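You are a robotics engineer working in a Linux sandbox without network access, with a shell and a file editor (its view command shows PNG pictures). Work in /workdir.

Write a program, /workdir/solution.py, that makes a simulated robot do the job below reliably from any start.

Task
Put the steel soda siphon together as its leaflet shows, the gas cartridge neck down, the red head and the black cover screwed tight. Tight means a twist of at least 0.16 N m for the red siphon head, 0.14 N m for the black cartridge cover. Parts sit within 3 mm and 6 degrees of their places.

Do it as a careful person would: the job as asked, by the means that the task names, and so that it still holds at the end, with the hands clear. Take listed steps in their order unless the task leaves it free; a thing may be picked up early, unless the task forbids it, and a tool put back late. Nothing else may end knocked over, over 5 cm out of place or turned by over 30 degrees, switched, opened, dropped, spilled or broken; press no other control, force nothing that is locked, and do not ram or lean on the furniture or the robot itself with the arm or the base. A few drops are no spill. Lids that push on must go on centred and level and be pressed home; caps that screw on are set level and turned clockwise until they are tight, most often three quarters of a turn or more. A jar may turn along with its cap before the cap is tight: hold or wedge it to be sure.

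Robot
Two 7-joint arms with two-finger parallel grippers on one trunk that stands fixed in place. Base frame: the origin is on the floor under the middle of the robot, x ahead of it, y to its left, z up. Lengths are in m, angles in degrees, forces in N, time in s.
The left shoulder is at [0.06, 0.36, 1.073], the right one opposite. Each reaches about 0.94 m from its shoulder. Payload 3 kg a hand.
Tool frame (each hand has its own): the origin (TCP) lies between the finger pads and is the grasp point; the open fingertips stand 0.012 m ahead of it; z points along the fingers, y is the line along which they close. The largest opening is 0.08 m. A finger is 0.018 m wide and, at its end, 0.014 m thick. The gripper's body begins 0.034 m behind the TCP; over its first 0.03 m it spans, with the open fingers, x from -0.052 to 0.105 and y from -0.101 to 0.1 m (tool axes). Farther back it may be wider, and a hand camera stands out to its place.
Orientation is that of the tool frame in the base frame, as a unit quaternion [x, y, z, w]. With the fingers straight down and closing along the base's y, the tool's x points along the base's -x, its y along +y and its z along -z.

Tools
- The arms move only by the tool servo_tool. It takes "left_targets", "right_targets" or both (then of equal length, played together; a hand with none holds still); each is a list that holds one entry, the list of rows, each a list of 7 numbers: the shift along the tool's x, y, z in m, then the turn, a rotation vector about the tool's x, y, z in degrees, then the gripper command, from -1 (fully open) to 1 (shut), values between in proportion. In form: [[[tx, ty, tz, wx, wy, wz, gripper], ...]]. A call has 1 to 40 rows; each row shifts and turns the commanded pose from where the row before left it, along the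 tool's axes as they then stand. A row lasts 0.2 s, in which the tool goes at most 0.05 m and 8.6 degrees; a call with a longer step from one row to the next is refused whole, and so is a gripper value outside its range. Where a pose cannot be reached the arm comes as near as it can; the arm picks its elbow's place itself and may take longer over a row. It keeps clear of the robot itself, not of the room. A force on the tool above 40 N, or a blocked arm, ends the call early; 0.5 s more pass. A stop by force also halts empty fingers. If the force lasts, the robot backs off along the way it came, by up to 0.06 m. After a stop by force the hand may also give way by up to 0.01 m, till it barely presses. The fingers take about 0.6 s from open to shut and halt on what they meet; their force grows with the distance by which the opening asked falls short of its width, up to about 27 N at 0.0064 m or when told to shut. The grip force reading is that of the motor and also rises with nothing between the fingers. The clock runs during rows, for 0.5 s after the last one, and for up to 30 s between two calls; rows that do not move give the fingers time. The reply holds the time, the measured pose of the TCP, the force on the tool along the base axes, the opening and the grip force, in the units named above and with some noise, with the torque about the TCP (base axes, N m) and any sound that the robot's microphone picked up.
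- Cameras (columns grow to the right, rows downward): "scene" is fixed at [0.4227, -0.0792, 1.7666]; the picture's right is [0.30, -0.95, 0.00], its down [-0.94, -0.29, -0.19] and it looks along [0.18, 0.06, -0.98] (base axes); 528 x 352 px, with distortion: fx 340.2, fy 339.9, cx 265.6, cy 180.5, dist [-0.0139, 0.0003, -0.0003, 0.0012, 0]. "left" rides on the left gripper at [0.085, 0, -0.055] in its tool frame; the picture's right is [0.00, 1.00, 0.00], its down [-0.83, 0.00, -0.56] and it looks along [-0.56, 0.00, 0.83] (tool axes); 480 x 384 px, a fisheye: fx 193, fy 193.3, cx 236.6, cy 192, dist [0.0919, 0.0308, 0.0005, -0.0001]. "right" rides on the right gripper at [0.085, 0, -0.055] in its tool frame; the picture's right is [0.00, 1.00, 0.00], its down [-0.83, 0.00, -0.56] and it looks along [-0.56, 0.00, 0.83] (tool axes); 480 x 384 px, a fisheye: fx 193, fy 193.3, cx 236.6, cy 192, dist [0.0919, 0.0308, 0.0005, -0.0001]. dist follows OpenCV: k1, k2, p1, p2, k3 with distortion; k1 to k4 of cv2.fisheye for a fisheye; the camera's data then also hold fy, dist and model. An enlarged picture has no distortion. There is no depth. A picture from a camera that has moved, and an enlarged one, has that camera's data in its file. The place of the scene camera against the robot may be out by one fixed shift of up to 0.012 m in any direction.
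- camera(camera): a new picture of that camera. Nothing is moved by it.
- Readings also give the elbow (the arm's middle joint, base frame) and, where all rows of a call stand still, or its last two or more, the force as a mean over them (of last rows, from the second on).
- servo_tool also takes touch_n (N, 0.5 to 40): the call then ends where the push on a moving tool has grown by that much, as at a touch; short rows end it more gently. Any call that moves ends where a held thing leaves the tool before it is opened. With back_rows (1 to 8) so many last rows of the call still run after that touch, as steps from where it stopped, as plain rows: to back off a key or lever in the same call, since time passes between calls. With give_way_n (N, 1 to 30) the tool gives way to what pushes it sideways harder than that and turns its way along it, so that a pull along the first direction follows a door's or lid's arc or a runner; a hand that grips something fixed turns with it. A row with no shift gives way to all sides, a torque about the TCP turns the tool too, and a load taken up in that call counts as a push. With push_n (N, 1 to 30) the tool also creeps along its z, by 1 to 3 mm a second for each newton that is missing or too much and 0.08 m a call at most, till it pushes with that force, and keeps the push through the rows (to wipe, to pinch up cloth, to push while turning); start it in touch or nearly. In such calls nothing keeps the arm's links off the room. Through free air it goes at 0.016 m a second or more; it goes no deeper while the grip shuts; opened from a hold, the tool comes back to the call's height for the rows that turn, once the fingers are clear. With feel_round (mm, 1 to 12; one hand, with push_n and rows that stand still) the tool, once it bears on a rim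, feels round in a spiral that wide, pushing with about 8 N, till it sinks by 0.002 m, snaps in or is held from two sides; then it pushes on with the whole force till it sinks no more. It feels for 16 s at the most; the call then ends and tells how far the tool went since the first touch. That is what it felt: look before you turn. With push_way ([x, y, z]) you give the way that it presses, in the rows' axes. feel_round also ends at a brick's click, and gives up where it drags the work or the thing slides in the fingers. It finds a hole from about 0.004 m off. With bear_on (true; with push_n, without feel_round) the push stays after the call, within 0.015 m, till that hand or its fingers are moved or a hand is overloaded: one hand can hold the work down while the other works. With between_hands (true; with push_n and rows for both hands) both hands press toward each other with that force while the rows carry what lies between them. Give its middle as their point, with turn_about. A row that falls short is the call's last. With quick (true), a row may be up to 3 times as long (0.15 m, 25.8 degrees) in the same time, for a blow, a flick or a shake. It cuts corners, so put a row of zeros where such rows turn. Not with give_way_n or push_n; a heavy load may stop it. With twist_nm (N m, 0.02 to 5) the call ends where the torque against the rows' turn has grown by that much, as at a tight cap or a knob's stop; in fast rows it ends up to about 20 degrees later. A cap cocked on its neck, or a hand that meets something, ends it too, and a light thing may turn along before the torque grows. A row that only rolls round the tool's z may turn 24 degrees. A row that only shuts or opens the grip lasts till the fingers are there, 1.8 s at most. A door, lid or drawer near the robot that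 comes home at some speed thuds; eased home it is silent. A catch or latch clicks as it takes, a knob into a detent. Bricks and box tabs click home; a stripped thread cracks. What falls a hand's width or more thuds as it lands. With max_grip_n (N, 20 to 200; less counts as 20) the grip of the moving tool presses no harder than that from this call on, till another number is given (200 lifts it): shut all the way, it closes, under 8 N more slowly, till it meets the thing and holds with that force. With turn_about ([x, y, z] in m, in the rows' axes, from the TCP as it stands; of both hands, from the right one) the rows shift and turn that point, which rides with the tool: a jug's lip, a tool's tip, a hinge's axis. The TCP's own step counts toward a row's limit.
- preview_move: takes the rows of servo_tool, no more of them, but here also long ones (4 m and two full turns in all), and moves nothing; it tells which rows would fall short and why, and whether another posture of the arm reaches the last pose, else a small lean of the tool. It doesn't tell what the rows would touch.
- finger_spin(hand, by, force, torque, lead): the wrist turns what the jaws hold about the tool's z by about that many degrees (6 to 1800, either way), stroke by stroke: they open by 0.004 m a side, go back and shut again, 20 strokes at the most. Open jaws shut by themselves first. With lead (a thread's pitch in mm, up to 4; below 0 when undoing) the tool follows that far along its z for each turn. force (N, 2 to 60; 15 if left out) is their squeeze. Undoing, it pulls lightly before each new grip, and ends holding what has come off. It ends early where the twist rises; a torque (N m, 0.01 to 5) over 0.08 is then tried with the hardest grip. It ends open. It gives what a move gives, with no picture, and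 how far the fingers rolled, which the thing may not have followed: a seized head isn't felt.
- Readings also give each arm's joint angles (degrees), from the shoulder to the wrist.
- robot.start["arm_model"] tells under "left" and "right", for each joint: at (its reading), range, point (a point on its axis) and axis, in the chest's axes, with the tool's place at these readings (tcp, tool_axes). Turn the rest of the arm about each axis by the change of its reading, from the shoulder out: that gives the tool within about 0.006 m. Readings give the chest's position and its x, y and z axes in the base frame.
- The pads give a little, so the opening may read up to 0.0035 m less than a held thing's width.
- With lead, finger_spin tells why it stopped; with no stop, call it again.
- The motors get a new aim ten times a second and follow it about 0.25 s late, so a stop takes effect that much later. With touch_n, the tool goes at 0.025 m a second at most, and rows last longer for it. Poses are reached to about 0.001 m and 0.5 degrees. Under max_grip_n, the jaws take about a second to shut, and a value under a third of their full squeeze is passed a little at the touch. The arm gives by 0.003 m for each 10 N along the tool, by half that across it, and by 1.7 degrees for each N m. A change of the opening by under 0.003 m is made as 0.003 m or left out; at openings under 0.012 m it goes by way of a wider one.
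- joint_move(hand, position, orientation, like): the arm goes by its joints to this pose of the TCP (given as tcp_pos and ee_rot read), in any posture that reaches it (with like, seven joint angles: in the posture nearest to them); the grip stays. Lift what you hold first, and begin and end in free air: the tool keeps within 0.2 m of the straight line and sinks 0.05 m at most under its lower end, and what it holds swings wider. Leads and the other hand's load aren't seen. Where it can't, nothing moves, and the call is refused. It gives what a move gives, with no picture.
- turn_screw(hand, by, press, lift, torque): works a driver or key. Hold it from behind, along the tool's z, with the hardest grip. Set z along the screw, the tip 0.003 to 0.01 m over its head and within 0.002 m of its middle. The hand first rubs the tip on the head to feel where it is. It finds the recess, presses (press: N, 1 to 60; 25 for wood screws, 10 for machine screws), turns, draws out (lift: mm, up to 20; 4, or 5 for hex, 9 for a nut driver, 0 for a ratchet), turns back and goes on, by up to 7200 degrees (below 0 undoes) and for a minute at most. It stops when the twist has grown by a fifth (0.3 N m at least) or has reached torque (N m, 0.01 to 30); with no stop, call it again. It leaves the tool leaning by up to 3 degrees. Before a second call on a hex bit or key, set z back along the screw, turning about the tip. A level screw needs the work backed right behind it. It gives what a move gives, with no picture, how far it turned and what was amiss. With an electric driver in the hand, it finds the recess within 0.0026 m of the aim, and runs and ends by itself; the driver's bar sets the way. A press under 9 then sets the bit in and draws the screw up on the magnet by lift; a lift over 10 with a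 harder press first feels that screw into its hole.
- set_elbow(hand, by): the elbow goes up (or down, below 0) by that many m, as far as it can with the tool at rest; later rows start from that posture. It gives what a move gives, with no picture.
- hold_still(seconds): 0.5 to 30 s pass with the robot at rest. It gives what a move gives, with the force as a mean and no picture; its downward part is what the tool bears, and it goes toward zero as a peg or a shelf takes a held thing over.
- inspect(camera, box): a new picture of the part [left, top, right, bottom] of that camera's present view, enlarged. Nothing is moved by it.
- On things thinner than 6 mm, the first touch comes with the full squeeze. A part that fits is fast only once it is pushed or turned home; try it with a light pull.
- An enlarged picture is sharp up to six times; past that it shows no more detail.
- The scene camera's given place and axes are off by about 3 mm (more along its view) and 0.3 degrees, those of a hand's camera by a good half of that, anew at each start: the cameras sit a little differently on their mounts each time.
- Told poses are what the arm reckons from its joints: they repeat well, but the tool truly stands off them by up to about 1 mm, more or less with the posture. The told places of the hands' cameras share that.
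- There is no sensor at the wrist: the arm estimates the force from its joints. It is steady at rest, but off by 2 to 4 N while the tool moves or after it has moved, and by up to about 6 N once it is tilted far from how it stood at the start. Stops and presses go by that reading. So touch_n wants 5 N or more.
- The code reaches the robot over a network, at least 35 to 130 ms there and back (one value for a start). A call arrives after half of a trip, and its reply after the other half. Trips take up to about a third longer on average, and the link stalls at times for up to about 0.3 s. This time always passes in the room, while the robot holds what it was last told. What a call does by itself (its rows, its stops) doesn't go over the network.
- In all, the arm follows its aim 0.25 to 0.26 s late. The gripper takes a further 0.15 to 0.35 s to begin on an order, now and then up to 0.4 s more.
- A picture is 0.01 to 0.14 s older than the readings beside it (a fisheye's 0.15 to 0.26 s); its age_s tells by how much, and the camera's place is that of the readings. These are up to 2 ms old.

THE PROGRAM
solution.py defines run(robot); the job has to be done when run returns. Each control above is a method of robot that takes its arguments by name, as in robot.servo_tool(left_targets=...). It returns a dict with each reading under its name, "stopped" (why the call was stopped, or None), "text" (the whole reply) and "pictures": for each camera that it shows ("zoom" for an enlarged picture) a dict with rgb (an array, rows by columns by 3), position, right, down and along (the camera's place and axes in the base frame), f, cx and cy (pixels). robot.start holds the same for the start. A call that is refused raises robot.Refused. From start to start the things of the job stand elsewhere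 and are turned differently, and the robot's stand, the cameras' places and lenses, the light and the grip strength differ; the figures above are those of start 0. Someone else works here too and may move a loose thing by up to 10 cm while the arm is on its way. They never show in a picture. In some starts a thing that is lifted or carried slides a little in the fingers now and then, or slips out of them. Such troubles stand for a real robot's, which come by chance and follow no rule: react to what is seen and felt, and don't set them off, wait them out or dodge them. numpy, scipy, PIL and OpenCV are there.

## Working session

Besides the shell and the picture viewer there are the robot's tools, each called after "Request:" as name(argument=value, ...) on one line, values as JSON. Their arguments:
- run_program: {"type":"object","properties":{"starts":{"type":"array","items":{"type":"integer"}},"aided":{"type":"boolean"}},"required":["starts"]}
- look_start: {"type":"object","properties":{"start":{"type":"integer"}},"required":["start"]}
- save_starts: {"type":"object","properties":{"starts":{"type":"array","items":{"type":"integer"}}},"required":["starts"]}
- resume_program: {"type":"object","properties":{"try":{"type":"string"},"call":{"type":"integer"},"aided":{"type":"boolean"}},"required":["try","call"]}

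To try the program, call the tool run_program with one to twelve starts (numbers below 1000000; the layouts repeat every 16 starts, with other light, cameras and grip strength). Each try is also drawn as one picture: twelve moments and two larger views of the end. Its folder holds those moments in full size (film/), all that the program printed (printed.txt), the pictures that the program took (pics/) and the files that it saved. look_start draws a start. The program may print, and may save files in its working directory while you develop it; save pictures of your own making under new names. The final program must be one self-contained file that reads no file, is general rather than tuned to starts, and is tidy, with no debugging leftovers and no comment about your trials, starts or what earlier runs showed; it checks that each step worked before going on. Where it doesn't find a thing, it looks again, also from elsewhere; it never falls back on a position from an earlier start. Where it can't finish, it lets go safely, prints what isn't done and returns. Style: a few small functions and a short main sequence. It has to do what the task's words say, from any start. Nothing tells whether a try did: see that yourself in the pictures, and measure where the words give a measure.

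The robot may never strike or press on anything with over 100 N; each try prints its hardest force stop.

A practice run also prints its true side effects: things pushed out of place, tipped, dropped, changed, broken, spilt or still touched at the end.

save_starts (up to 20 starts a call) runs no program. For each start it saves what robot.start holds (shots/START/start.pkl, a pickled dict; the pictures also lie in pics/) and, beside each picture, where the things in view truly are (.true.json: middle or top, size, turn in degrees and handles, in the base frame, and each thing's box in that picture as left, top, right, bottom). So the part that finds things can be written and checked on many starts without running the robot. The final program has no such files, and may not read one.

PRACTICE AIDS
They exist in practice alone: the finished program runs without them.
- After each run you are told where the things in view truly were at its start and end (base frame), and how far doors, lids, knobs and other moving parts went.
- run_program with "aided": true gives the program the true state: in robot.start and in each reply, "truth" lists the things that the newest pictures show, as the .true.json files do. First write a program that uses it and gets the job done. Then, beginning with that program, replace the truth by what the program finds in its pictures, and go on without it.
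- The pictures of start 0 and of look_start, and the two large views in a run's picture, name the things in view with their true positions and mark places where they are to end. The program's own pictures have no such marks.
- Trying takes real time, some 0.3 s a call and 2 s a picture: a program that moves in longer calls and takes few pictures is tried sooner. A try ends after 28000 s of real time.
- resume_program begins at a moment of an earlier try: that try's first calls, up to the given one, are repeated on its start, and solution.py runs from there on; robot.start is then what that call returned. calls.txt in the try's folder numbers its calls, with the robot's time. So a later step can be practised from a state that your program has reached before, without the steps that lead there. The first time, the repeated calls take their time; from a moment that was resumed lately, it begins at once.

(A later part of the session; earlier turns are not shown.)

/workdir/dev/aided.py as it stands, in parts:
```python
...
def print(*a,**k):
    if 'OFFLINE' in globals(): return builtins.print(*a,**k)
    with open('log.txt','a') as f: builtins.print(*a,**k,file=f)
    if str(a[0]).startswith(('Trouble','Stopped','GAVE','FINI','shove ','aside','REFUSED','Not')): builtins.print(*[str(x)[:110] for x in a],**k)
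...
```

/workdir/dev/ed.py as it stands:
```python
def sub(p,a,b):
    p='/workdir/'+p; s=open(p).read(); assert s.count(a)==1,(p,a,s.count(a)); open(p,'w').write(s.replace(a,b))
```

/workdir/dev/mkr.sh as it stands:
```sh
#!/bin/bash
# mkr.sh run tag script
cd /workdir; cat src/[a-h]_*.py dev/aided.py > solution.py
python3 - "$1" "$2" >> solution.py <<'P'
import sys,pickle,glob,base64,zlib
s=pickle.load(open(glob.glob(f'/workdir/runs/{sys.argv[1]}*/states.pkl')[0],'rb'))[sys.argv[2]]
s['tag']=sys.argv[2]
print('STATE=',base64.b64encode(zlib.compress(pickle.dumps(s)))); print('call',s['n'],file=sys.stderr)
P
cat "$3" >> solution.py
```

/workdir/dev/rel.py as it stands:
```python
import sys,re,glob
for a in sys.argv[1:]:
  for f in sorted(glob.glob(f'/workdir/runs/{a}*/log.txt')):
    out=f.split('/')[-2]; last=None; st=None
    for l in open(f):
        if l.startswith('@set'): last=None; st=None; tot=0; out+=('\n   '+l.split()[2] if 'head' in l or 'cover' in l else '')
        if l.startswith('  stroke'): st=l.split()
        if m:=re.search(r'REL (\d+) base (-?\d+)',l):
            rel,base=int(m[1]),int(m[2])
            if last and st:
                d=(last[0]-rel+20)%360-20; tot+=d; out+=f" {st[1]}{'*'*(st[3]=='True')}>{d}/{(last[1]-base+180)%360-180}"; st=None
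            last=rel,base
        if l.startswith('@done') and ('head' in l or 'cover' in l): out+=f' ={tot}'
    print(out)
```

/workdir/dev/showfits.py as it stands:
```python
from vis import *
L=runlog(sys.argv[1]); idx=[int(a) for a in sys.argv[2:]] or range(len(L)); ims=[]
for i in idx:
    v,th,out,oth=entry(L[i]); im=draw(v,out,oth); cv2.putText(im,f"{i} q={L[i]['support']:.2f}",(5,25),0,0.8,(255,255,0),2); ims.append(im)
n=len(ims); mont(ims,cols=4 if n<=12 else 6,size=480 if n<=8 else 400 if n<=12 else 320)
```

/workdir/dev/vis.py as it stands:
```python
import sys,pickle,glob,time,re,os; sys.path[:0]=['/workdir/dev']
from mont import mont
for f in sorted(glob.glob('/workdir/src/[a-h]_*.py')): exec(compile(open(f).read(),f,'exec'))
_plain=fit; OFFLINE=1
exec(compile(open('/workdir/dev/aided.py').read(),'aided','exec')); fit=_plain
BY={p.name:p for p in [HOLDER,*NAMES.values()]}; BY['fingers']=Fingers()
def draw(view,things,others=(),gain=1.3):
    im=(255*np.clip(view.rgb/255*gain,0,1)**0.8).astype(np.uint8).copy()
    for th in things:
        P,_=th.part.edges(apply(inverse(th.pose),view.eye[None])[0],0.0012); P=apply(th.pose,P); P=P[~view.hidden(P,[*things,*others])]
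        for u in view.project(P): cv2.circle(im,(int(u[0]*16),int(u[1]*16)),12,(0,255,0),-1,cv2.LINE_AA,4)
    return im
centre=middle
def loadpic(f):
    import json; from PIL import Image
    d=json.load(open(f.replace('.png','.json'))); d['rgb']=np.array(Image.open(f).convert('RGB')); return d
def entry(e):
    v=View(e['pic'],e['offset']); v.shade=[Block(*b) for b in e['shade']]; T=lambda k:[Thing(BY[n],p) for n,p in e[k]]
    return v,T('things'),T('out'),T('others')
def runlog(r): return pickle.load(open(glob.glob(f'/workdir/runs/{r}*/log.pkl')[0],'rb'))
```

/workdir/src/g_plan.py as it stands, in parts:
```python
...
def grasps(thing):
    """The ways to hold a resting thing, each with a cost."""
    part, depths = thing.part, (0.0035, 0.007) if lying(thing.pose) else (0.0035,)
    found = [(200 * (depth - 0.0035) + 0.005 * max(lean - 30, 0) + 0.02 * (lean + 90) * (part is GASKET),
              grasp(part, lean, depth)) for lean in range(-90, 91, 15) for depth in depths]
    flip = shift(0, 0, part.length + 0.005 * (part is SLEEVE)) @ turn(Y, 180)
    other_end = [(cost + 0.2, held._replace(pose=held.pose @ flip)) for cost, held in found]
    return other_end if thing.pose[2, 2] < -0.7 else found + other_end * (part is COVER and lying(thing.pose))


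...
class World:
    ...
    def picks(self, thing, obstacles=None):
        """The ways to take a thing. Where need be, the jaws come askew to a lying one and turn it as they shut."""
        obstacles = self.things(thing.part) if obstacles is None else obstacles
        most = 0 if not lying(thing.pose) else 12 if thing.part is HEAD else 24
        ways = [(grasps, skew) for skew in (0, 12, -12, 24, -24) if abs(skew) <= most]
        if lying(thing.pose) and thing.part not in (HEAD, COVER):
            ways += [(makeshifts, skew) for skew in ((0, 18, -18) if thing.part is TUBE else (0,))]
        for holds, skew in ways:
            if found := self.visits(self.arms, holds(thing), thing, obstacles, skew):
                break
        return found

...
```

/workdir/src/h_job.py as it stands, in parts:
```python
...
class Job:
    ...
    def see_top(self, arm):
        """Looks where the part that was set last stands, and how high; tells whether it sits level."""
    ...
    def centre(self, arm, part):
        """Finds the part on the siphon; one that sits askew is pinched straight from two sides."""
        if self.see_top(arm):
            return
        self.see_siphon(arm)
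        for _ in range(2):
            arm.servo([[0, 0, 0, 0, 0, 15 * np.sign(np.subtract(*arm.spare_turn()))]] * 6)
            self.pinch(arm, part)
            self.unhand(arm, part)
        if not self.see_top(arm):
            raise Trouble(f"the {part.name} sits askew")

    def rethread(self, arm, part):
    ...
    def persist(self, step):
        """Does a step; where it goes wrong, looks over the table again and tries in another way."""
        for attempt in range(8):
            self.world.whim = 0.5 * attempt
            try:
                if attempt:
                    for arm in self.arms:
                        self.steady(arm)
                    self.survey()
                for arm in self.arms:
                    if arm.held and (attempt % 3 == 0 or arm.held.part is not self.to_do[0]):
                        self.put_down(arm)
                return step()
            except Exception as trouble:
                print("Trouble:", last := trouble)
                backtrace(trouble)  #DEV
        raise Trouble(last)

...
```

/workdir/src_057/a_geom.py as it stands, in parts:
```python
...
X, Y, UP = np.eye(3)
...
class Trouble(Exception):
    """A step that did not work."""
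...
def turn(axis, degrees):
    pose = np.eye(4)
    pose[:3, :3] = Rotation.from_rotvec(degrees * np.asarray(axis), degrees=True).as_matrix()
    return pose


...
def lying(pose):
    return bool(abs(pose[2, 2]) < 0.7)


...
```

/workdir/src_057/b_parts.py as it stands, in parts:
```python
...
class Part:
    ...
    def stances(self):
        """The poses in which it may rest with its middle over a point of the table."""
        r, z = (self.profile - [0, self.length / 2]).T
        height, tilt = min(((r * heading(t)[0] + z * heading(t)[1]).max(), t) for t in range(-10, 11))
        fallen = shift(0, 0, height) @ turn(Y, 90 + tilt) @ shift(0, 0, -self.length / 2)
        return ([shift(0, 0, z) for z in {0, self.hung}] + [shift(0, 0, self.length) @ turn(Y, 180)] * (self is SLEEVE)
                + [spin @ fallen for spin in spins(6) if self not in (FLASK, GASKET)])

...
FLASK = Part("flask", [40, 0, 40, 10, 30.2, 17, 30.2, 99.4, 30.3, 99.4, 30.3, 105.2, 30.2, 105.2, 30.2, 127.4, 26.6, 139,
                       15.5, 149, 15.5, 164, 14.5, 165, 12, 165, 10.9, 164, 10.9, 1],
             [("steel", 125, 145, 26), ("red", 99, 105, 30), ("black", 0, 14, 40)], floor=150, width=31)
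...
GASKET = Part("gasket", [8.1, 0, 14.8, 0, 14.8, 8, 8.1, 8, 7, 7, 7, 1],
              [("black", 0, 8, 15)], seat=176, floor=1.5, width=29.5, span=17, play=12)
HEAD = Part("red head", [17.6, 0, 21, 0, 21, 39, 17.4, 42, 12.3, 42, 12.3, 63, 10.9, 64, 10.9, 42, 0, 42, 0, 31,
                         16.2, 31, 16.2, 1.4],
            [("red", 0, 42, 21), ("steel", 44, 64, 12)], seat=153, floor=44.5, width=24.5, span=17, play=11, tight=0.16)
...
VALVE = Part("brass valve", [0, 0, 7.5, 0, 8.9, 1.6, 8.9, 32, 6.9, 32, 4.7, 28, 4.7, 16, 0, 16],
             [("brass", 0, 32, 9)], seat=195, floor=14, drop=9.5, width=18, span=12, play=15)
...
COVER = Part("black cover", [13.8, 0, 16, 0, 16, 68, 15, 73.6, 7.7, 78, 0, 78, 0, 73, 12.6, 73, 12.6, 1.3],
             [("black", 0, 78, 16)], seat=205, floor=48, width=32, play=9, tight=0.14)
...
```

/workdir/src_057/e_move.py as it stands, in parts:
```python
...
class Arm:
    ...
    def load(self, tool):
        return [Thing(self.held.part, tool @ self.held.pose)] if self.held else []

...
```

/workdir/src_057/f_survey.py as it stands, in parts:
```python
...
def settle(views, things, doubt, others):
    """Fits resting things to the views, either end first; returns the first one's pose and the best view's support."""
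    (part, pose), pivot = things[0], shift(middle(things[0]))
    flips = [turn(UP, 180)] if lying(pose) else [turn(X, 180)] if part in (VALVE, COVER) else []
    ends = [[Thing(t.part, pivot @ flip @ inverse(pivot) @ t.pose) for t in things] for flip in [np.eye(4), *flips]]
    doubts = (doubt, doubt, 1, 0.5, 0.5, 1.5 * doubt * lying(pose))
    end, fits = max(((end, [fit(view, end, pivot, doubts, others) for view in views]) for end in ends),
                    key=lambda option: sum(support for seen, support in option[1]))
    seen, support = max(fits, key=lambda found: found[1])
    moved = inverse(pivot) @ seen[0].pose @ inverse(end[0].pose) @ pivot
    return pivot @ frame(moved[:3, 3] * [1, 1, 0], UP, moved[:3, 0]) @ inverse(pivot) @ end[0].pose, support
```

View /workdir/dev/b.png

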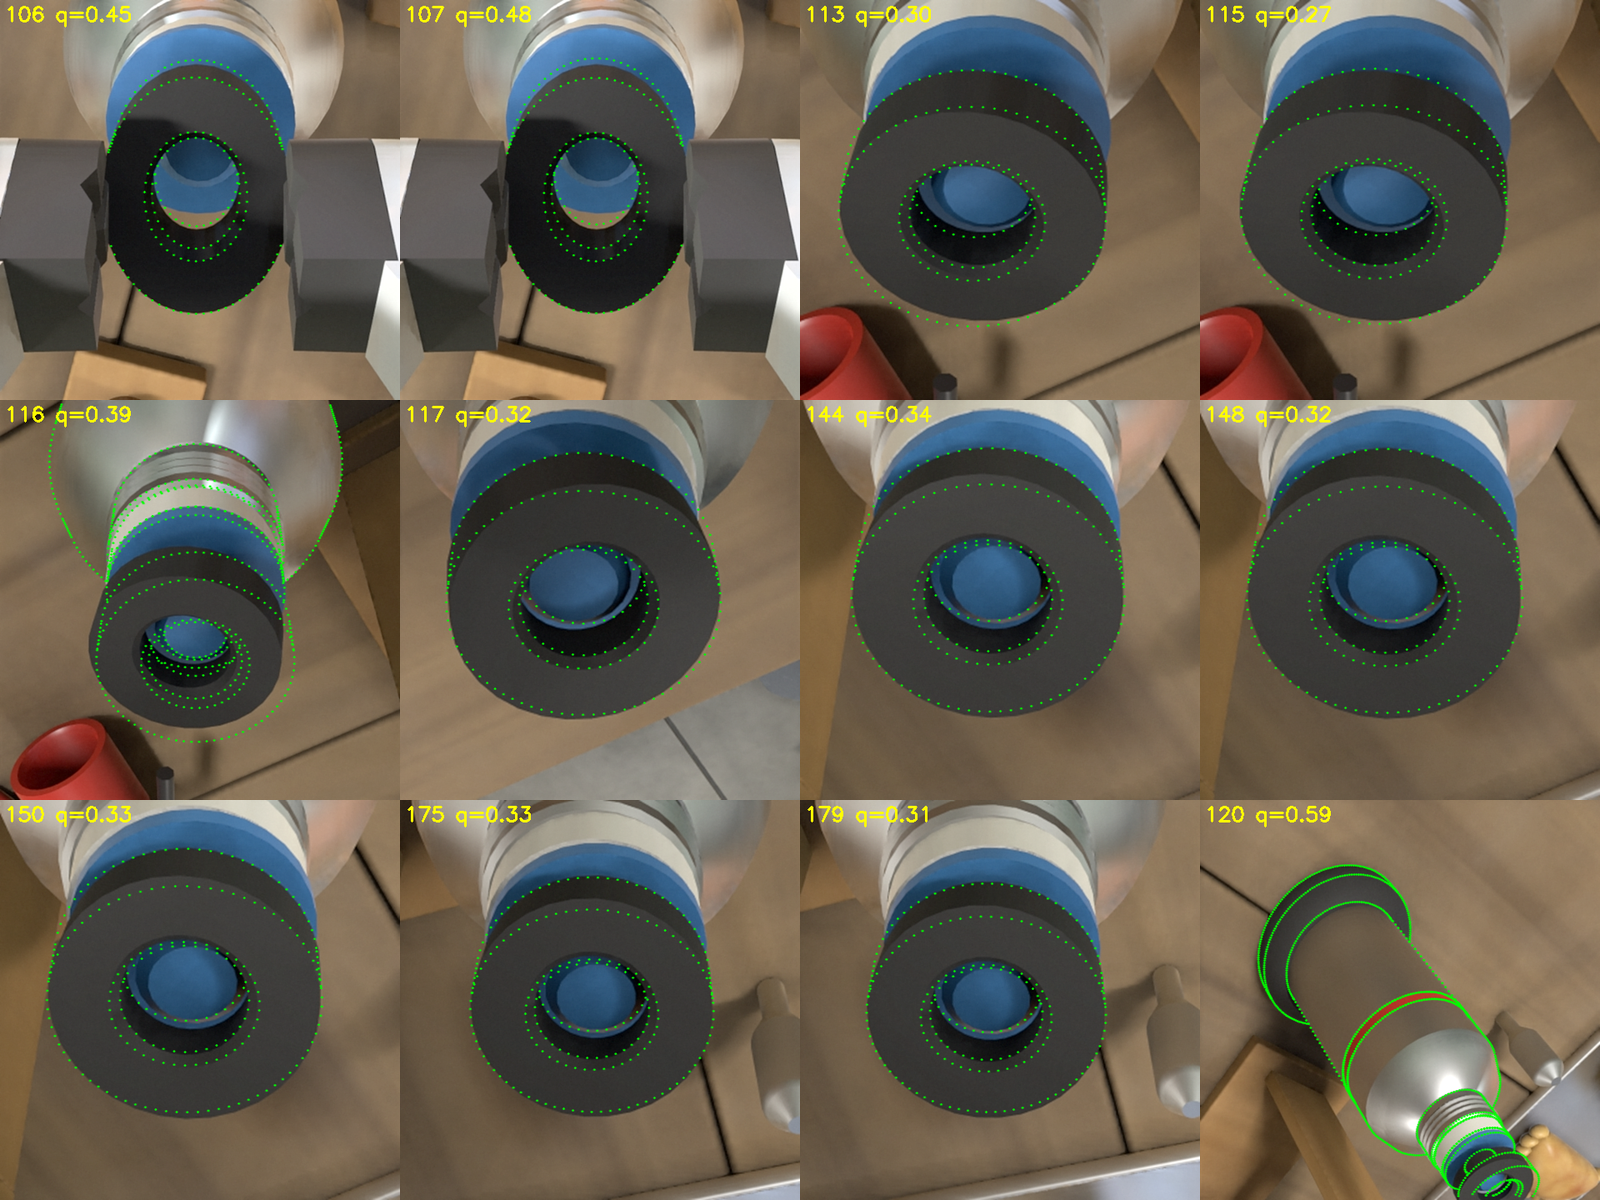

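View /workdir/dev/a.png

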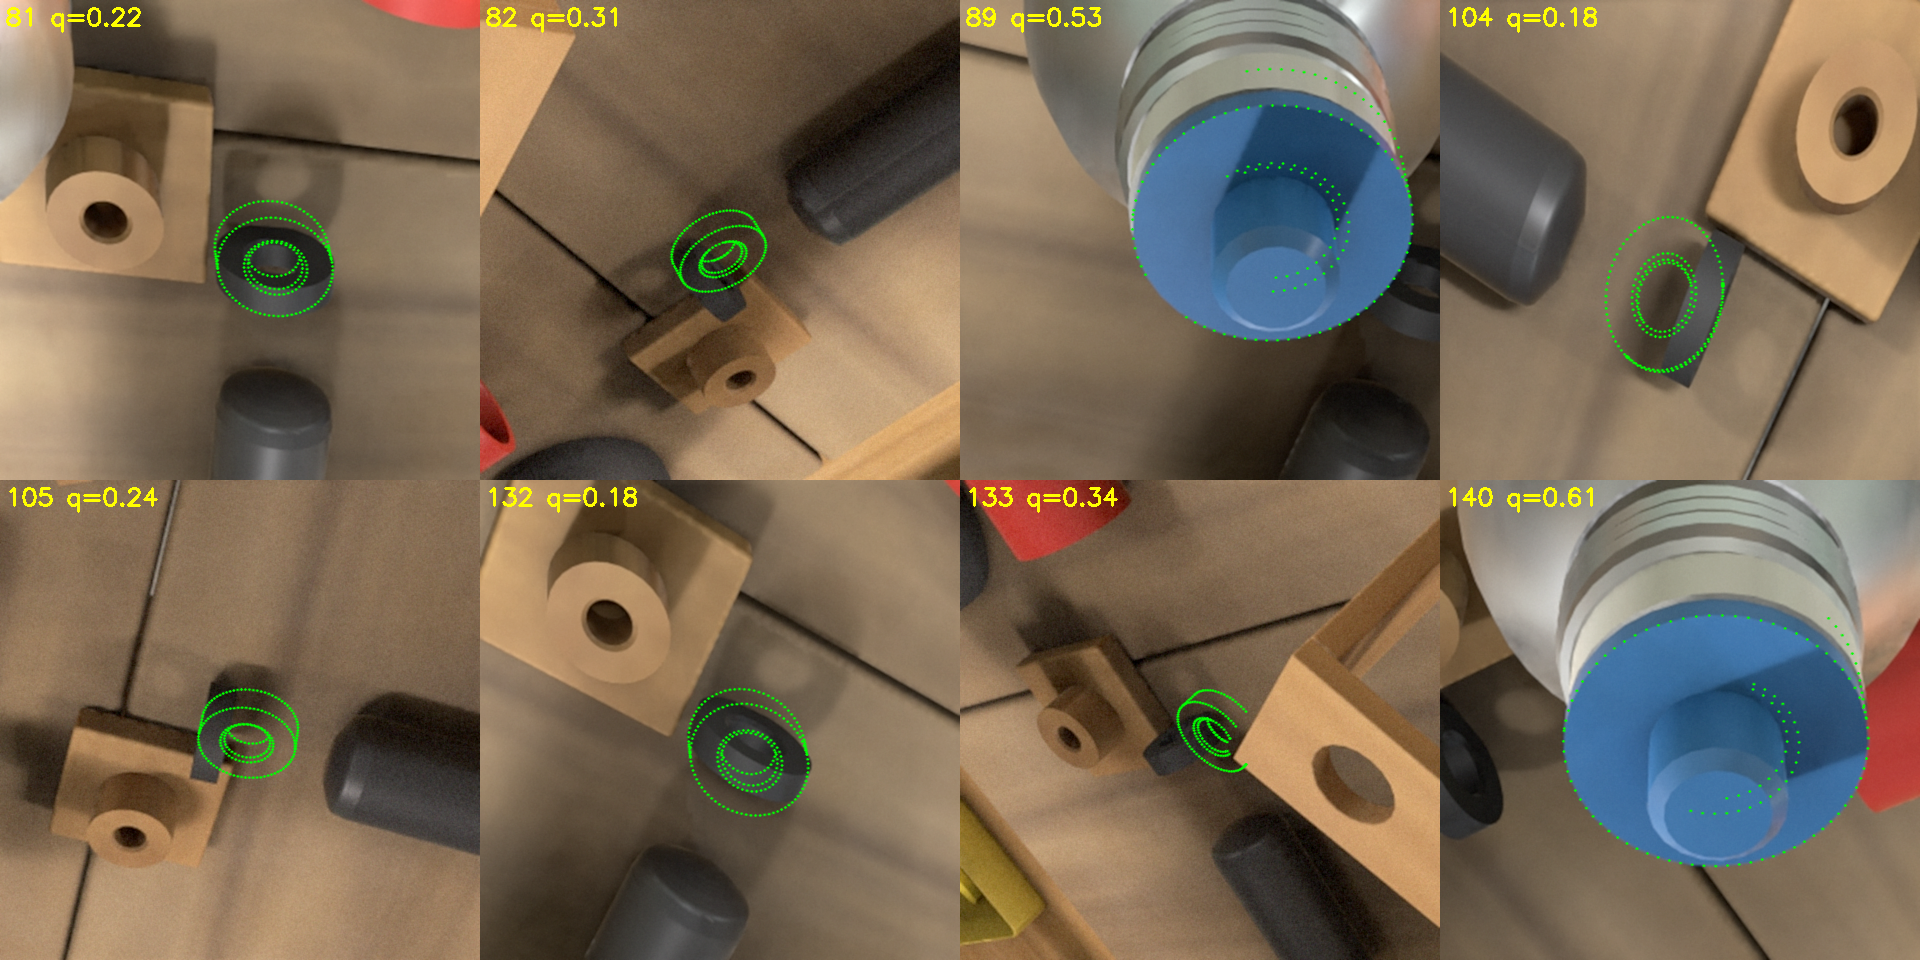

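```bash
cd /workdir; cat > /tmp/e2.py <<'E'
import sys; sys.path.insert(0,'/workdir/dev')
from ed import sub
H='src/h_job.py'; G='src/g_plan.py'; B='src/b_parts.py'
sub(B,'if self not in (FLASK, GASKET)])','if self is not FLASK])')
sub(G,'other_end * (part is COVER and lying(thing.pose))','other_end * (part in (GASKET, COVER) and lying(thing.pose))')
sub(H,'''        if not self.see_top(arm):
            raise Trouble(f"the {part.name} sits askew")
''','''        self.see_top(arm)
''')
E
python3 /tmp/e2.py; cat dev/r11.py; grep "^@" runs/058_start112/log.txt runs/058_start116/log.txt | head -30; cat src/a_geom.py | sed -n 1,101p
```

```text
def run(robot):
    job=restore(robot)
    try:
        while job.to_do:
            job.persist(job.mount); job.persist(job.put_back); finished(job,job.world.mounted[-1])
    except Trouble as e: print('Stopped',e)
    job.leave(); print('FINISHED'); dump()
runs/058_start112/log.txt:@survey1 call 62
runs/058_start112/log.txt:@set white sleeve call 100
runs/058_start112/log.txt:@done white sleeve call 114
runs/058_start112/log.txt:@set blue riser tube call 142
runs/058_start112/log.txt:@done blue riser tube call 156
runs/058_start112/log.txt:@survey2 call 221
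runs/058_start112/log.txt:@survey3 call 283
runs/058_start112/log.txt:@set gasket call 311
runs/058_start112/log.txt:@survey4 call 396
runs/058_start112/log.txt:@survey5 call 488
runs/058_start112/log.txt:@survey6 call 568
runs/058_start112/log.txt:@survey7 call 652
runs/058_start112/log.txt:@survey8 call 740
runs/058_start116/log.txt:@survey1 call 59
runs/058_start116/log.txt:@set white sleeve call 104
runs/058_start116/log.txt:@done white sleeve call 118
runs/058_start116/log.txt:@set blue riser tube call 153
runs/058_start116/log.txt:@done blue riser tube call 169
runs/058_start116/log.txt:@survey2 call 249
runs/058_start116/log.txt:@survey3 call 325
runs/058_start116/log.txt:@survey4 call 395
runs/058_start116/log.txt:@survey5 call 469
runs/058_start116/log.txt:@survey6 call 536
runs/058_start116/log.txt:@survey7 call 611
runs/058_start116/log.txt:@survey8 call 688
"""Puts the steel soda siphon together in the order of its leaflet."""
import functools
import itertools
from collections import namedtuple

import cv2
import numpy as np
from scipy import ndimage
from scipy.spatial.transform import Rotation

X, Y, UP = np.eye(3)
TABLE = 0.74


class Trouble(Exception):
    """A step that did not work."""


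# ---------------------------------------------------------------- geometry

def unit(v):
    return v / np.maximum(np.linalg.norm(v, axis=-1, keepdims=True), 1e-12)


def heading(degrees):
    return turn(UP, degrees)[:3, 0]


def angle(a, b):
    return np.degrees(np.arccos(np.clip(unit(a) @ unit(b), -1, 1)))


def length(line):
    return np.linalg.norm(np.diff(line, axis=0), axis=1).sum()


def shift(*xyz):
    pose = np.eye(4)
    pose[:3, 3] = np.ravel(xyz)
    return pose


def turn(axis, degrees):
    pose = np.eye(4)
    pose[:3, :3] = Rotation.from_rotvec(degrees * np.asarray(axis), degrees=True).as_matrix()
    return pose


def spins(step):
    return np.array([turn(UP, degrees) for degrees in range(0, 360, step)])


def frame(origin, z, x=(0.8, 0.5, 0.3)):
    """The pose at origin with this z axis and its x axis as near to x as can be."""
    pose = shift(origin)
    y = unit(np.cross(z, x))
    pose[:3, :3] = np.column_stack([np.cross(y, unit(z)), y, unit(z)])
    return pose


def apply(pose, points):
    return points @ np.swapaxes(pose[..., :3, :3], -1, -2) + pose[..., None, :3, 3]


inverse = np.linalg.inv
Thing = namedtuple("Thing", "part pose")
Hold = namedtuple("Hold", "part pose width")   # a part's pose in the tool's frame, and what the jaws then span


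class Block(namedtuple("Block", "pose half radius", defaults=[0])):
    """A box, widened by radius round its z axis."""

    def distance(self, points):
        local = np.abs((points - self.pose[:3, 3]) @ self.pose[:3, :3]) - self.half
        side = np.hypot(np.maximum(local[..., 0], 0), np.maximum(local[..., 1], 0)) - self.radius
        return np.hypot(np.maximum(side, 0), np.maximum(local[..., 2], 0))

    def corners(self):
        box = np.array(list(itertools.product((1, -1), repeat=3))) * self.half
        return apply(self.pose, np.vstack([box + self.radius * heading(yaw) for yaw in range(0, 360, 30)]))


def rod(low, high, radius):
    return Block(shift(0, 0, (low + high) / 2), (0, 0, (high - low) / 2), radius)


def hull(things, margin=0.0):
    return [Block(pose @ block.pose, block.half, block.radius + margin) for part, pose in things for block in part.hull]


def outline(things):
    return np.vstack([block.corners() for block in hull(things)])


def lying(pose):
    return bool(abs(pose[2, 2]) < 0.7)


def middle(thing):
    return apply(thing.pose, np.array([[0, 0, thing.part.length / 2]]))[0]
```

```bash
cd /workdir; dev/mkr.sh 058_start112 "set gasket" dev/r11.py
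```

```text
call 311
```

Request:
resume_program(try="058_start112", call=311, aided=true)

```text
start 112: the program ran to its end; ended at 1160 s after 428 calls; force stops 0; side effects: none; picture: runs/059_start112/film.png
truly, at the start (base frame, m): steel siphon flask middle [0.619, -0.069, 0.822], turned 106.0 degrees; white level sleeve middle [0.736, 0.046, 0.864], turned -88.0 degrees; blue riser tube middle [0.792, 0.048, 0.824], turned -88.0 degrees; siphon gasket middle [0.758, -0.229, 0.744], turned 133.0 degrees; brass gas valve middle [0.541, -0.176, 0.756], turned 177.0 degrees; gas cartridge middle [0.618, 0.142, 0.773], turned -106.0 degrees; red siphon head middle [0.788, -0.126, 0.76], turned 85.0 degrees; black cartridge cover middle [0.538, -0.056, 0.756], turned -92.0 degrees; empanada middle [0.597, 0.275, 0.759], turned -86.0 degrees; empanada middle [0.68, 0.275, 0.759], turned -93.0 degrees; baking tray middle [0.675, 0.275, 0.745], turned -90.0 degrees; tube holder middle [0.764, 0.047, 0.81], turned -88.0 degrees; empanada middle [0.763, 0.275, 0.759], turned -88.0 degrees; empanada box inner wall middle [0.675, 0.393, 0.741], turned to 0.0 degrees (shut 90.0, open 0.0); empanada box wall top middle [0.675, 0.418, 0.741], turned to -0.0 degrees (shut 90.0, open 0.0); empanada box left front ear middle [0.546, 0.442, 0.741], turned to -0.0 degrees (shut 90.0, open 0.0)
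truly, at the end (base frame, m): steel siphon flask middle [0.656, 0.009, 0.822], turned -43.0 degrees; brass gas valve middle [0.657, 0.009, 0.951], turned 117.0 degrees; gas cartridge middle [0.656, 0.009, 0.98], turned 173.0 degrees; red siphon head middle [0.656, 0.012, 0.925], turned -91.0 degrees; black cartridge cover middle [0.656, 0.009, 0.984], turned 29.0 degrees; empanada box left front ear middle [0.546, 0.442, 0.741], turned to -0.0 degrees (shut 90.0, open 0.0); empanada box left side middle [0.546, 0.543, 0.741], turned to 0.0 degrees (shut 90.0, open 0.0)
truly, parts that move: empanada box inner wall turns from 90 (shut) to 0 (open) degrees: 0 at the start, 0 to 0 on the way, 0 at the end; empanada box wall top turns from 90 (shut) to 0 (open) degrees: -0 at the start, -0 to -0 on the way, -0 at the end; empanada box left front ear turns from 90 (shut) to 0 (open) degrees: -0 at the start, -0 to -0 on the way, -0 at the end; empanada box front wall turns from 90 (shut) to 0 (open) degrees: -0 at the start, -0 to -0 on the way, -0 at the end; empanada box left side turns from 90 (shut) to 0 (open) degrees: 0 at the start, 0 to 0 on the way, 0 at the end; empanada box right front ear turns from 90 (shut) to 0 (open) degrees: -0 at the start, -0 to -0 on the way, -0 at the end
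Trouble: stopped in row 9 (left hand): the held thing left the tool; the commanded pose is now the measured one
FINISHED
```

```bash
cd /workdir; dev/mkr.sh 058_start116 "survey2" dev/r11.py
```

```text
call 249
```

Request:
resume_program(try="058_start116", call=249, aided=true)

```text
start 116: the program ran to its end; ended at 1879 s after 981 calls; force stops 0; side effects: none; picture: runs/060_start116/film.png
truly, at the start (base frame, m): steel siphon flask middle [0.758, -0.093, 0.822], turned -93.0 degrees; white level sleeve middle [0.69, 0.036, 0.864], turned -61.0 degrees; blue riser tube middle [0.739, 0.062, 0.824], turned -61.0 degrees; siphon gasket middle [0.568, 0.03, 0.744], turned 82.0 degrees; brass gas valve middle [0.872, 0.007, 0.756], turned -16.0 degrees; gas cartridge middle [0.561, -0.055, 0.773], turned 160.0 degrees; red siphon head middle [0.609, -0.143, 0.76], turned -93.0 degrees; black cartridge cover middle [0.797, -0.175, 0.756], turned 177.0 degrees; empanada middle [0.647, 0.225, 0.759], turned -86.0 degrees; cartridge holder middle [0.705, -0.215, 0.753], turned -90.0 degrees; empanada middle [0.73, 0.225, 0.759], turned -93.0 degrees; empanada box left front ear middle [0.596, 0.392, 0.741], turned to -0.0 degrees (shut 90.0, open 0.0); baking tray middle [0.725, 0.225, 0.745], turned -90.0 degrees; tube holder middle [0.714, 0.049, 0.81], turned -61.0 degrees; empanada box inner wall middle [0.725, 0.343, 0.741], turned to 0.0 degrees (shut 90.0, open 0.0); empanada box wall top middle [0.725, 0.368, 0.741], turned to -0.0 degrees (shut 90.0, open 0.0)
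truly, at the end (base frame, m): steel siphon flask middle [0.609, -0.01, 0.822], turned 92.0 degrees; brass gas valve middle [0.609, -0.01, 0.951], turned -40.0 degrees; gas cartridge middle [0.61, -0.011, 0.98], turned 68.0 degrees; red siphon head middle [0.611, -0.009, 0.925], turned -148.0 degrees; black cartridge cover middle [0.609, -0.01, 0.984], turned -104.0 degrees; empanada box left front ear middle [0.596, 0.392, 0.741], turned to -0.0 degrees (shut 90.0, open 0.0); empanada box left side middle [0.596, 0.493, 0.741], turned to 0.0 degrees (shut 90.0, open 0.0)
truly, parts that move: empanada box left front ear turns from 90 (shut) to 0 (open) degrees: -0 at the start, -0 to -0 on the way, -0 at the end; empanada box inner wall turns from 90 (shut) to 0 (open) degrees: 0 at the start, 0 to 0 on the way, 0 at the end; empanada box wall top turns from 90 (shut) to 0 (open) degrees: -0 at the start, -0 to -0 on the way, -0 at the end; empanada box front wall turns from 90 (shut) to 0 (open) degrees: -0 at the start, -0 to -0 on the way, -0 at the end; empanada box left side turns from 90 (shut) to 0 (open) degrees: 0 at the start, 0 to 0 on the way, 0 at the end; empanada box right front ear turns from 90 (shut) to 0 (open) degrees: -0 at the start, -0 to -0 on the way, -0 at the end
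Trouble: the gasket is not on the siphon
Trouble: the fingers did not close on the gasket
Trouble: the gasket is not where it was
Trouble: the gasket does not sit in the hand as it should
Trouble: the gasket does not sit in the hand as it should
Trouble: the gasket does not sit in the hand as it should
Trouble: the gasket is not where it was
Trouble: stopped in row 7 (right hand): the held thing left the tool; the commanded pose is now the measured one
FINISHED
```

```bash
cd /workdir; grep -v "^  find\|getaway" runs/059_start112/log.txt | cut -c1-150 | grep -n "stroke\|press\|Troub\|@\|set at" | head -70; python3 dev/rel.py 059 060
```

```text
6:  press 15 5.0 [0.0, 0.8, 14.6]
7:  press 28 0.6 [-4.4, -2.7, 27.4]
9:@done gasket call 341
17:  set at 9.0 [1.16 0.04] True
18:@set red head call 371
21:  stroke 253 253 False 0.28 0.21 (0.11, 22.9) 0.22
24:  stroke 236 488 False 0.28 0.04 (0.16, 22.3) 0.14
27:  stroke 105 594 True 0.28 -0.07 (0.0, 1.5) -0.05
30:  stroke 252 846 False 0.28 0.12 (0.14, 24.3) 0.16
33:  stroke 212 1058 True 0.28 0.21 (0.1, 1.5) 0.11
36:  stroke 18 1076 True 0.28 0.09 (0.14, 0.7) 0.13
39:  stroke 30 1106 True 0.28 0.1 (0.15, 1.4) 0.16
41:  press 15 0.4 [-2.4, 0.7, 15.1]
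43:@done red head call 459
51:  set at -1.8 [-0.02  0.13] False
52:@set brass valve call 486
54:  press 15 0.3 [-3.4, 0.8, 15.4]
56:@done brass valve call 500
64:  set at 13.8 [ 0.56 -0.04] True
65:@set gas cartridge call 527
67:  press 15 6.9 [-0.6, -2.2, 13.4]
68:  press 28 -0.5 [-0.9, -0.9, 28.7]
70:@done gas cartridge call 542
75:Trouble: stopped in row 9 (left hand): the held thing left the tool; the commanded pose is now the measured one
77:@survey4 call 586
85:  set at 5.9 [-0.03  0.26] True
86:@set black cover call 618
89:  stroke 241 241 False 0.28 0.17 (0.05, 22.4) 0.07
92:  stroke 30 271 True 0.28 -0.08 (-0.05, 1.1) -0.03
95:  stroke 249 520 False 0.28 0.2 (0.02, 23.1) 0.07
98:  stroke 241 761 False 0.28 0.1 (0.01, 22.0) 0.04
101:  stroke 241 1002 False 0.28 0.18 (0.16, 22.5) 0.15
104:  stroke 43 1045 True 0.28 0.21 (0.15, 0.7) 0.13
107:  stroke 16 1061 True 0.28 0.12 (0.16, -0.4) 0.18
110:  stroke 18 1079 True 0.28 0.22 (0.11, 0.1) 0.04
113:  stroke 19 1098 True 0.28 0.22 (0.14, -0.8) 0.13
116:  stroke 17 1115 True 0.28 0.16 (0.08, -1.2) 0.06
118:  press 15 1.0 [-3.2, -3.2, 15.0]
120:@done black cover call 734
059_start112
   head 253>269/2 236>247/6 105*>111/2 252>270/0 212*>183/26 18*>0/16 30*>0/17 =1080
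   cover 241>251/1 30*>33/-2 249>261/0 241>250/2 241>251/1 43*>32/8 16*>1/17 18*>0/17 19*>0/20 17*>-1/17 =1078
060_start116
   head 265>269/1 273>277/2 78*>81/-1 252>257/3 196*>196/3 60*>1/48 56*>-1/57 =1080
   cover 258>268/2 257>266/1 239>250/2 239>250/2 40*>38/3 19*>8/7 5*>-1/3 28*>0/16 44*>1/26 =1080
```

```bash
cd /workdir; grep -v "^  find [frbw]\|find gas c\|getaway\|^@surv" runs/060_start116/log.txt | cut -c1-150 | head -100
```

```text
  top 0.61 [-1.99  6.38 -8.08] 0.1 
  press 15 -7.8 [-2.5, -0.5, 15.0]
Trouble: the gasket is not on the siphon
  find gasket True [ 0.72 -0.17] 0.66
SURVEY errors  flask 4/0 asket 2/88 valve 1/0 ridge 0/0  head 3/0 cover 1/1 holder 3
  shoves flask now 22.4 best [23.45] 74
fetch gasket right lean -75 6.26
  close 0.7 [-0.48 -1.21  0.  ]
  gap 0.0061 20.7
Trouble: the fingers did not close on the gasket
  find gasket True [ 0.72 -0.18] 0.72
SURVEY errors  flask 5/0 asket 1/90 valve 1/0 ridge 1/0  head 2/0 cover 2/92 holder 1
  shoves flask now 25.7 best [31.24] 55
fetch gasket right lean -90 9.01
  close 0.75 [-3.32  7.52  0.  ]
Trouble: the gasket is not where it was
  find gasket True [ 0.72 -0.18] 0.72
SURVEY errors  flask 1/0 asket 1/90 valve 1/0 ridge 0/0  head 3/0 cover 2/92 holder 1
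  shoves flask now 33.0 best [28.91] 71
shove flask right -30 [ 0.   -0.01  0.01] [ 0.   -0.02  0.01] 1.78
  siphon 0.48 [0.87 1.9  0.14]
  gap 0.0307 29.8
fetch gasket right lean -90 13.47
  close 0.75 [-0.61  0.24  0.  ]
  gap 0.0252 16.6
  load [0.19 0.23 0.18 0.25 0.15 0.22 0.15] 2.2 [ 0.5  -0.4   0.29]
Trouble: the gasket does not sit in the hand as it should
SURVEY errors  flask 5/0 valve 1/0 ridge 1/0  head 2/0 cover 2/91 holder 1
  vantage [ 0.04 -0.04  0.   40.  ] 1.6
  siphon 0.41 [-1.06  5.34 -0.86]
  load [0.23 0.21 0.21 0.17 0.21 0.19 0.27] 2.2 [ -4.33   0.13 -11.9 ]
Trouble: the gasket does not sit in the hand as it should
SURVEY errors  flask 4/0 valve 2/0 ridge 0/0  head 2/0 cover 2/91 holder 3
  vantage [-0.04 -0.04  0.04 40.  ] 1.65
  siphon 0.42 [-0.74  4.1  -0.82]
  load [0.25 0.25 0.23 0.16 0.14 0.27 0.16] 0.0 [0.36 0.36 0.28]
Trouble: the gasket does not sit in the hand as it should
SURVEY errors  flask 5/0 valve 1/0 ridge 1/0  head 2/0 cover 2/92 holder 1
  put down [ 0.74 -0.08  0.75] [-0.31 -0.95  0.  ] 7.02
  shoves flask now 24.3 best [24.89] 40
fetch gasket right lean -90 5.47
  close 0.17 [-11.42  -5.67   0.  ]
Trouble: the gasket is not where it was
  find gasket True [ 0.73 -0.08] 0.78
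SURVEY errors  flask 1/0 asket 1/90 valve 1/0 ridge 0/0  head 2/0 cover 1/92 holder 1
  shoves flask now 24.4 best [31.62] 54
fetch gasket right lean -90 13.43
  close 0.79 [ 0.08 -0.    0.  ]
  gap 0.0235 15.3
  load [0.6  0.6  0.61 0.26 0.56 0.58 0.19] 0.3 [0.53 0.11 0.23]
  vantage [-0.08 -0.04  0.   40.  ] 1.82
  siphon 0.46 [ 1.61  1.87 -0.03]
  load [0.69 0.68 0.68 0.26 0.68 0.67 0.18] 0.0 [ 0.11  0.01 -0.1 ]
  set at 12.3 [-0.36  0.51] True
@set gasket call 744
  top 0.34 [-1.79  1.49 -2.93] 0.9 
  siphon 0.31 [ 0.93 -0.97 -0.27]
  gap 0.0232 15.3
  gap 0.0232 14.1
  top 0.36 [-2.28 -0.69 -2.72] 0.9 
  press 15 4.9 [-2.3, 0.7, 14.5]
  press 28 -0.2 [-6.8, -0.3, 27.0]
   TRUE flask [0.616, -0.271, 0.822] yaw -93.0 tilt 0; gasket [0.616, -0.271, 0.92] yaw -169.0 tilt 0;
@done gasket call 775
  shoves flask now 17.8 best [26.27] 68
fetch red head left lean 60 5.64
  close 0.75 [-0.63  0.08  0.  ]
  gap 0.0238 30.0
  load [0.7  0.71 0.7  0.71 0.71 0.7  0.7 ] 0.2 [-0.15 -0.01  0.2 ]
  vantage [ 0.  0.  0. 20.] 1.22
  siphon 0.45 [ 0.17 -1.06 -0.21]
  load [0.64 0.71 0.72 0.72 0.72 0.71 0.71] 1.8 [-0.57 -0.02  1.45]
  set at 9.2 [ 1.18 -0.65] True
@set red head call 808
  top 0.59 [ 0.33 -0.1  -0.52] 0.2 REL 120 base -93
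  gap 0.0244 29.9
  stroke 265 265 False 0.28 -0.04 (-0.15, 24.8) -0.08
  top 0.59 [-0.1   1.27 -2.1 ] 0.2 REL 211 base -94
  gap 0.0232 30.0
  stroke 273 538 False 0.28 -0.08 (-0.06, 24.9) -0.07
  top 0.59 [ 0.54  0.59 -2.1 ] 0.2 REL 294 base -96
  gap 0.0244 29.8
  stroke 78 617 True 0.28 -0.11 (-0.01, 2.5) -0.04
  top 0.61 [ 0.57  0.61 -0.87] 0.2 REL 213 base -95
  gap 0.0244 29.9
  stroke 252 869 False 0.28 -0.13 (-0.03, 24.7) -0.03
  top 0.58 [ 0.48  1.5  -2.41] 0.2 REL 316 base -98
  gap 0.0232 30.3
  stroke 196 1064 True 0.28 0.03 (-0.03, 3.2) -0.05
  top 0.61 [ 0.01  1.08 -1.42] 0.2 REL 120 base -101
  gap 0.0244 30.0
  stroke 60 1124 True 0.28 -0.04 (-0.06, 2.8) -0.12
  top 0.58 [ 2.61 -3.28 -0.44] 0.2 REL 119 base -149
  gap 0.0232 30.3
  stroke 56 1180 True 0.28 -0.01 (-0.08, 2.4) -0.12
  top 0.58 [ 1.37 -0.03 -0.16] 0.4 REL 120 base 154
  press 15 0.5 [-3.3, 1.8, 14.5]
   TRUE flask [0.622, -0.27, 0.822] yaw 154.0 tilt 0; d head [0.622, -0.267, 0.925] yaw -86.0 tilt 0;
@done red head call 895
  shoves flask now 14.1 best [13.46] 220
```

```bash
cd /workdir; python3 - <<'E'
import pickle
L=pickle.load(open('/workdir/runs/060_start116/log.pkl','rb'))
print(' '.join(f"{i}:{e['support']:.2f}/{e['doubt'][0]}" for i,e in enumerate(L) if e['things'][-1][0]=='gasket' and len(e['things'])==1))
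E
```

```text
0:0.61/4 15:0.64/5 16:0.66/5 17:0.64/5 18:0.64/5 21:0.70/4 22:0.70/4 37:0.72/5 38:0.72/5 39:0.71/5 40:0.73/5 43:0.75/4 44:0.75/4 59:0.67/5 60:0.71/5 61:0.66/5 62:0.72/5 66:0.75/4 67:0.74/4 68:0.19/2 69:0.23/3 70:0.18/7 71:0.25/4 72:0.15/4 73:0.22/4 74:0.15/4 92:0.23/2 93:0.21/3 94:0.21/7 95:0.17/4 96:0.21/4 97:0.19/4 98:0.27/4 116:0.25/2 117:0.25/3 118:0.23/7 119:0.16/4 120:0.14/4 121:0.27/4 122:0.16/4 139:0.14/4 140:0.17/4 155:0.78/5 156:0.76/5 157:0.78/5 158:0.76/5 161:0.79/4 162:0.79/4 163:0.60/2 164:0.60/3 165:0.61/7 166:0.26/4 167:0.56/4 168:0.58/4 169:0.19/4 171:0.69/2 172:0.68/3 173:0.68/7 174:0.26/4 175:0.68/4 176:0.67/4 177:0.18/4 178:0.33/4 179:0.32/4 180:0.34/4 182:0.36/4 183:0.32/4 184:0.36/4
```

```bash
cd /workdir/dev; python3 showfits.py 060_start116 21 43 66 68 92 116 139 155 161 163 171 178
```

```text
(no output)
```

View /workdir/dev/a.png

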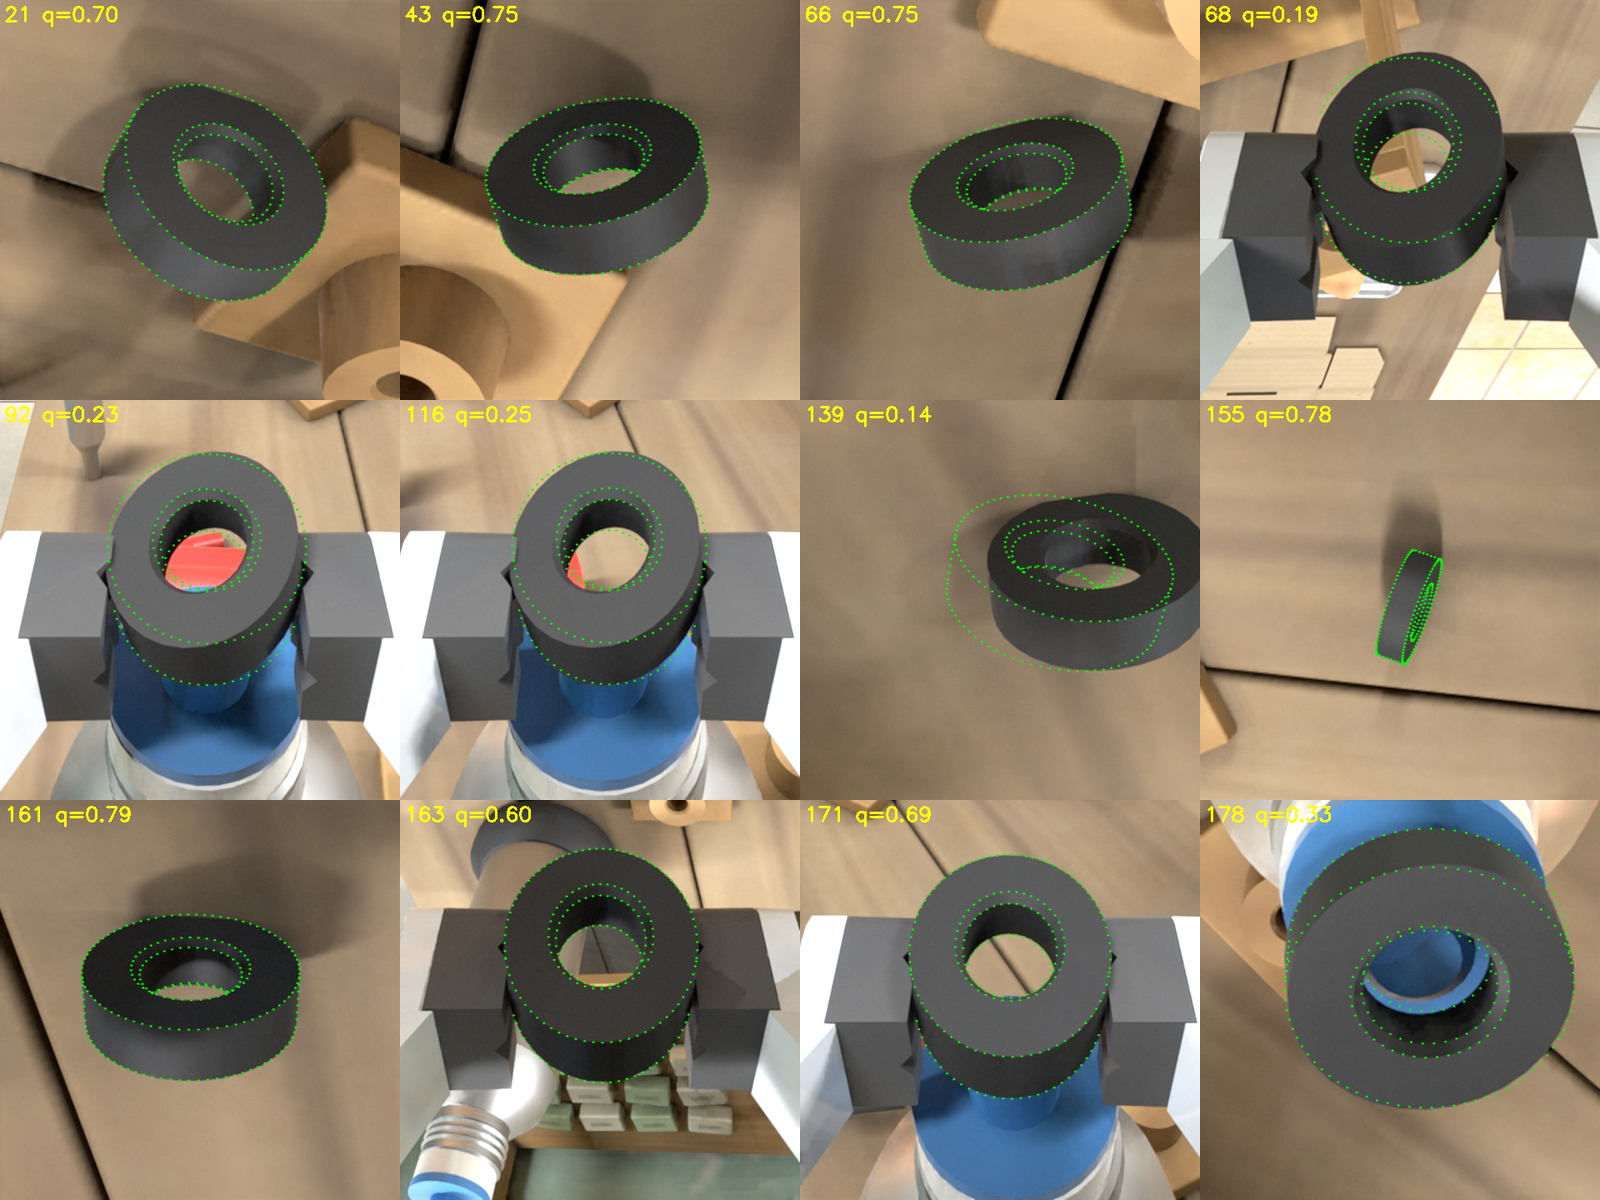

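```bash
cd /workdir; cat > /tmp/e3.py <<'E'
import sys; sys.path.insert(0,'/workdir/dev')
from ed import sub
H='src/h_job.py'; G='src/g_plan.py'; B='src/b_parts.py'; F='src/f_survey.py'
sub(G,'most = 0 if not lying(thing.pose) else 12 if thing.part is HEAD else 24','most = {GASKET: 0, HEAD: 12}.get(thing.part, 24) if lying(thing.pose) else 0')
sub(F,'flips = [turn(UP, 180)] if lying(pose) else [turn(X, 180)] if part in (VALVE, COVER) else []','flips = [turn(UP, 180)] * (part is not GASKET) if lying(pose) else [turn(X, 180)] * (part in (VALVE, COVER))')
sub(H,'''        for attempt in range(8):
            self.world.whim = 0.5 * attempt
''','''        for attempt in range(15):
            self.world.whim = 0.5 * (attempt % 8)
''')
E
python3 /tmp/e3.py; python3 - <<'E'
rows=[l.split() for l in open('/workdir/runs/057_start112/calls.txt')]
t=[float(r[1]) for r in rows]; n=[r[3] for r in rows]
out=[]
for i in range(1,len(rows)-6):
    if n[i]=='inspect' and n[i+1:i+8]==['servo_tool']*7 and n[i-1]=='hold_still':
        out.append(f"{i+1}:"+'/'.join(f"{t[j]-t[j-1]:.1f}" for j in (i+4,i+5)))
print(' '.join(out)); print([ (i+1) for i in range(len(n)) if n[i]=='camera'][::4])
E
cat runs/057_start112/printed.txt
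```

```text
105:2.2/2.3 147:2.3/2.2 188:2.2/2.3 239:6.6/2.4 249:3.1/2.3 259:1.5/2.2 269:6.5/2.2 279:7.2/2.2 289:9.2/2.2 299:1.5/2.3 309:1.5/2.2 319:1.1/2.2 329:1.0/2.2 339:1.1/2.3 349:1.1/2.2 359:1.2/2.2 369:1.0/2.2 379:0.9/2.3 389:0.9/2.2 399:0.9/2.2 487:1.7/2.3 497:1.2/2.2 507:0.9/2.2 516:2.2/2.2 612:2.2/2.2 653:2.2/2.3 699:6.7/2.2 709:7.4/2.3 719:6.3/2.2 729:6.2/2.2 739:2.1/2.3 749:0.9/2.2 759:0.9/2.3 769:0.9/2.2 779:1.0/2.2 789:0.9/2.2 799:0.9/2.2 809:1.0/2.2 819:0.9/2.2 829:0.9/2.2 839:0.9/2.2 849:1.0/2.2 859:0.8/2.3 957:1.4/2.2 967:2.1/2.2 977:1.2/2.2 986:2.2/2.2
[8, 417, 547, 878]
Trouble: the red head does not get tight
Trouble: stopped in row 10 (left hand): the held thing left the tool; the commanded pose is now the measured one
Trouble: the black cover does not get tight
```

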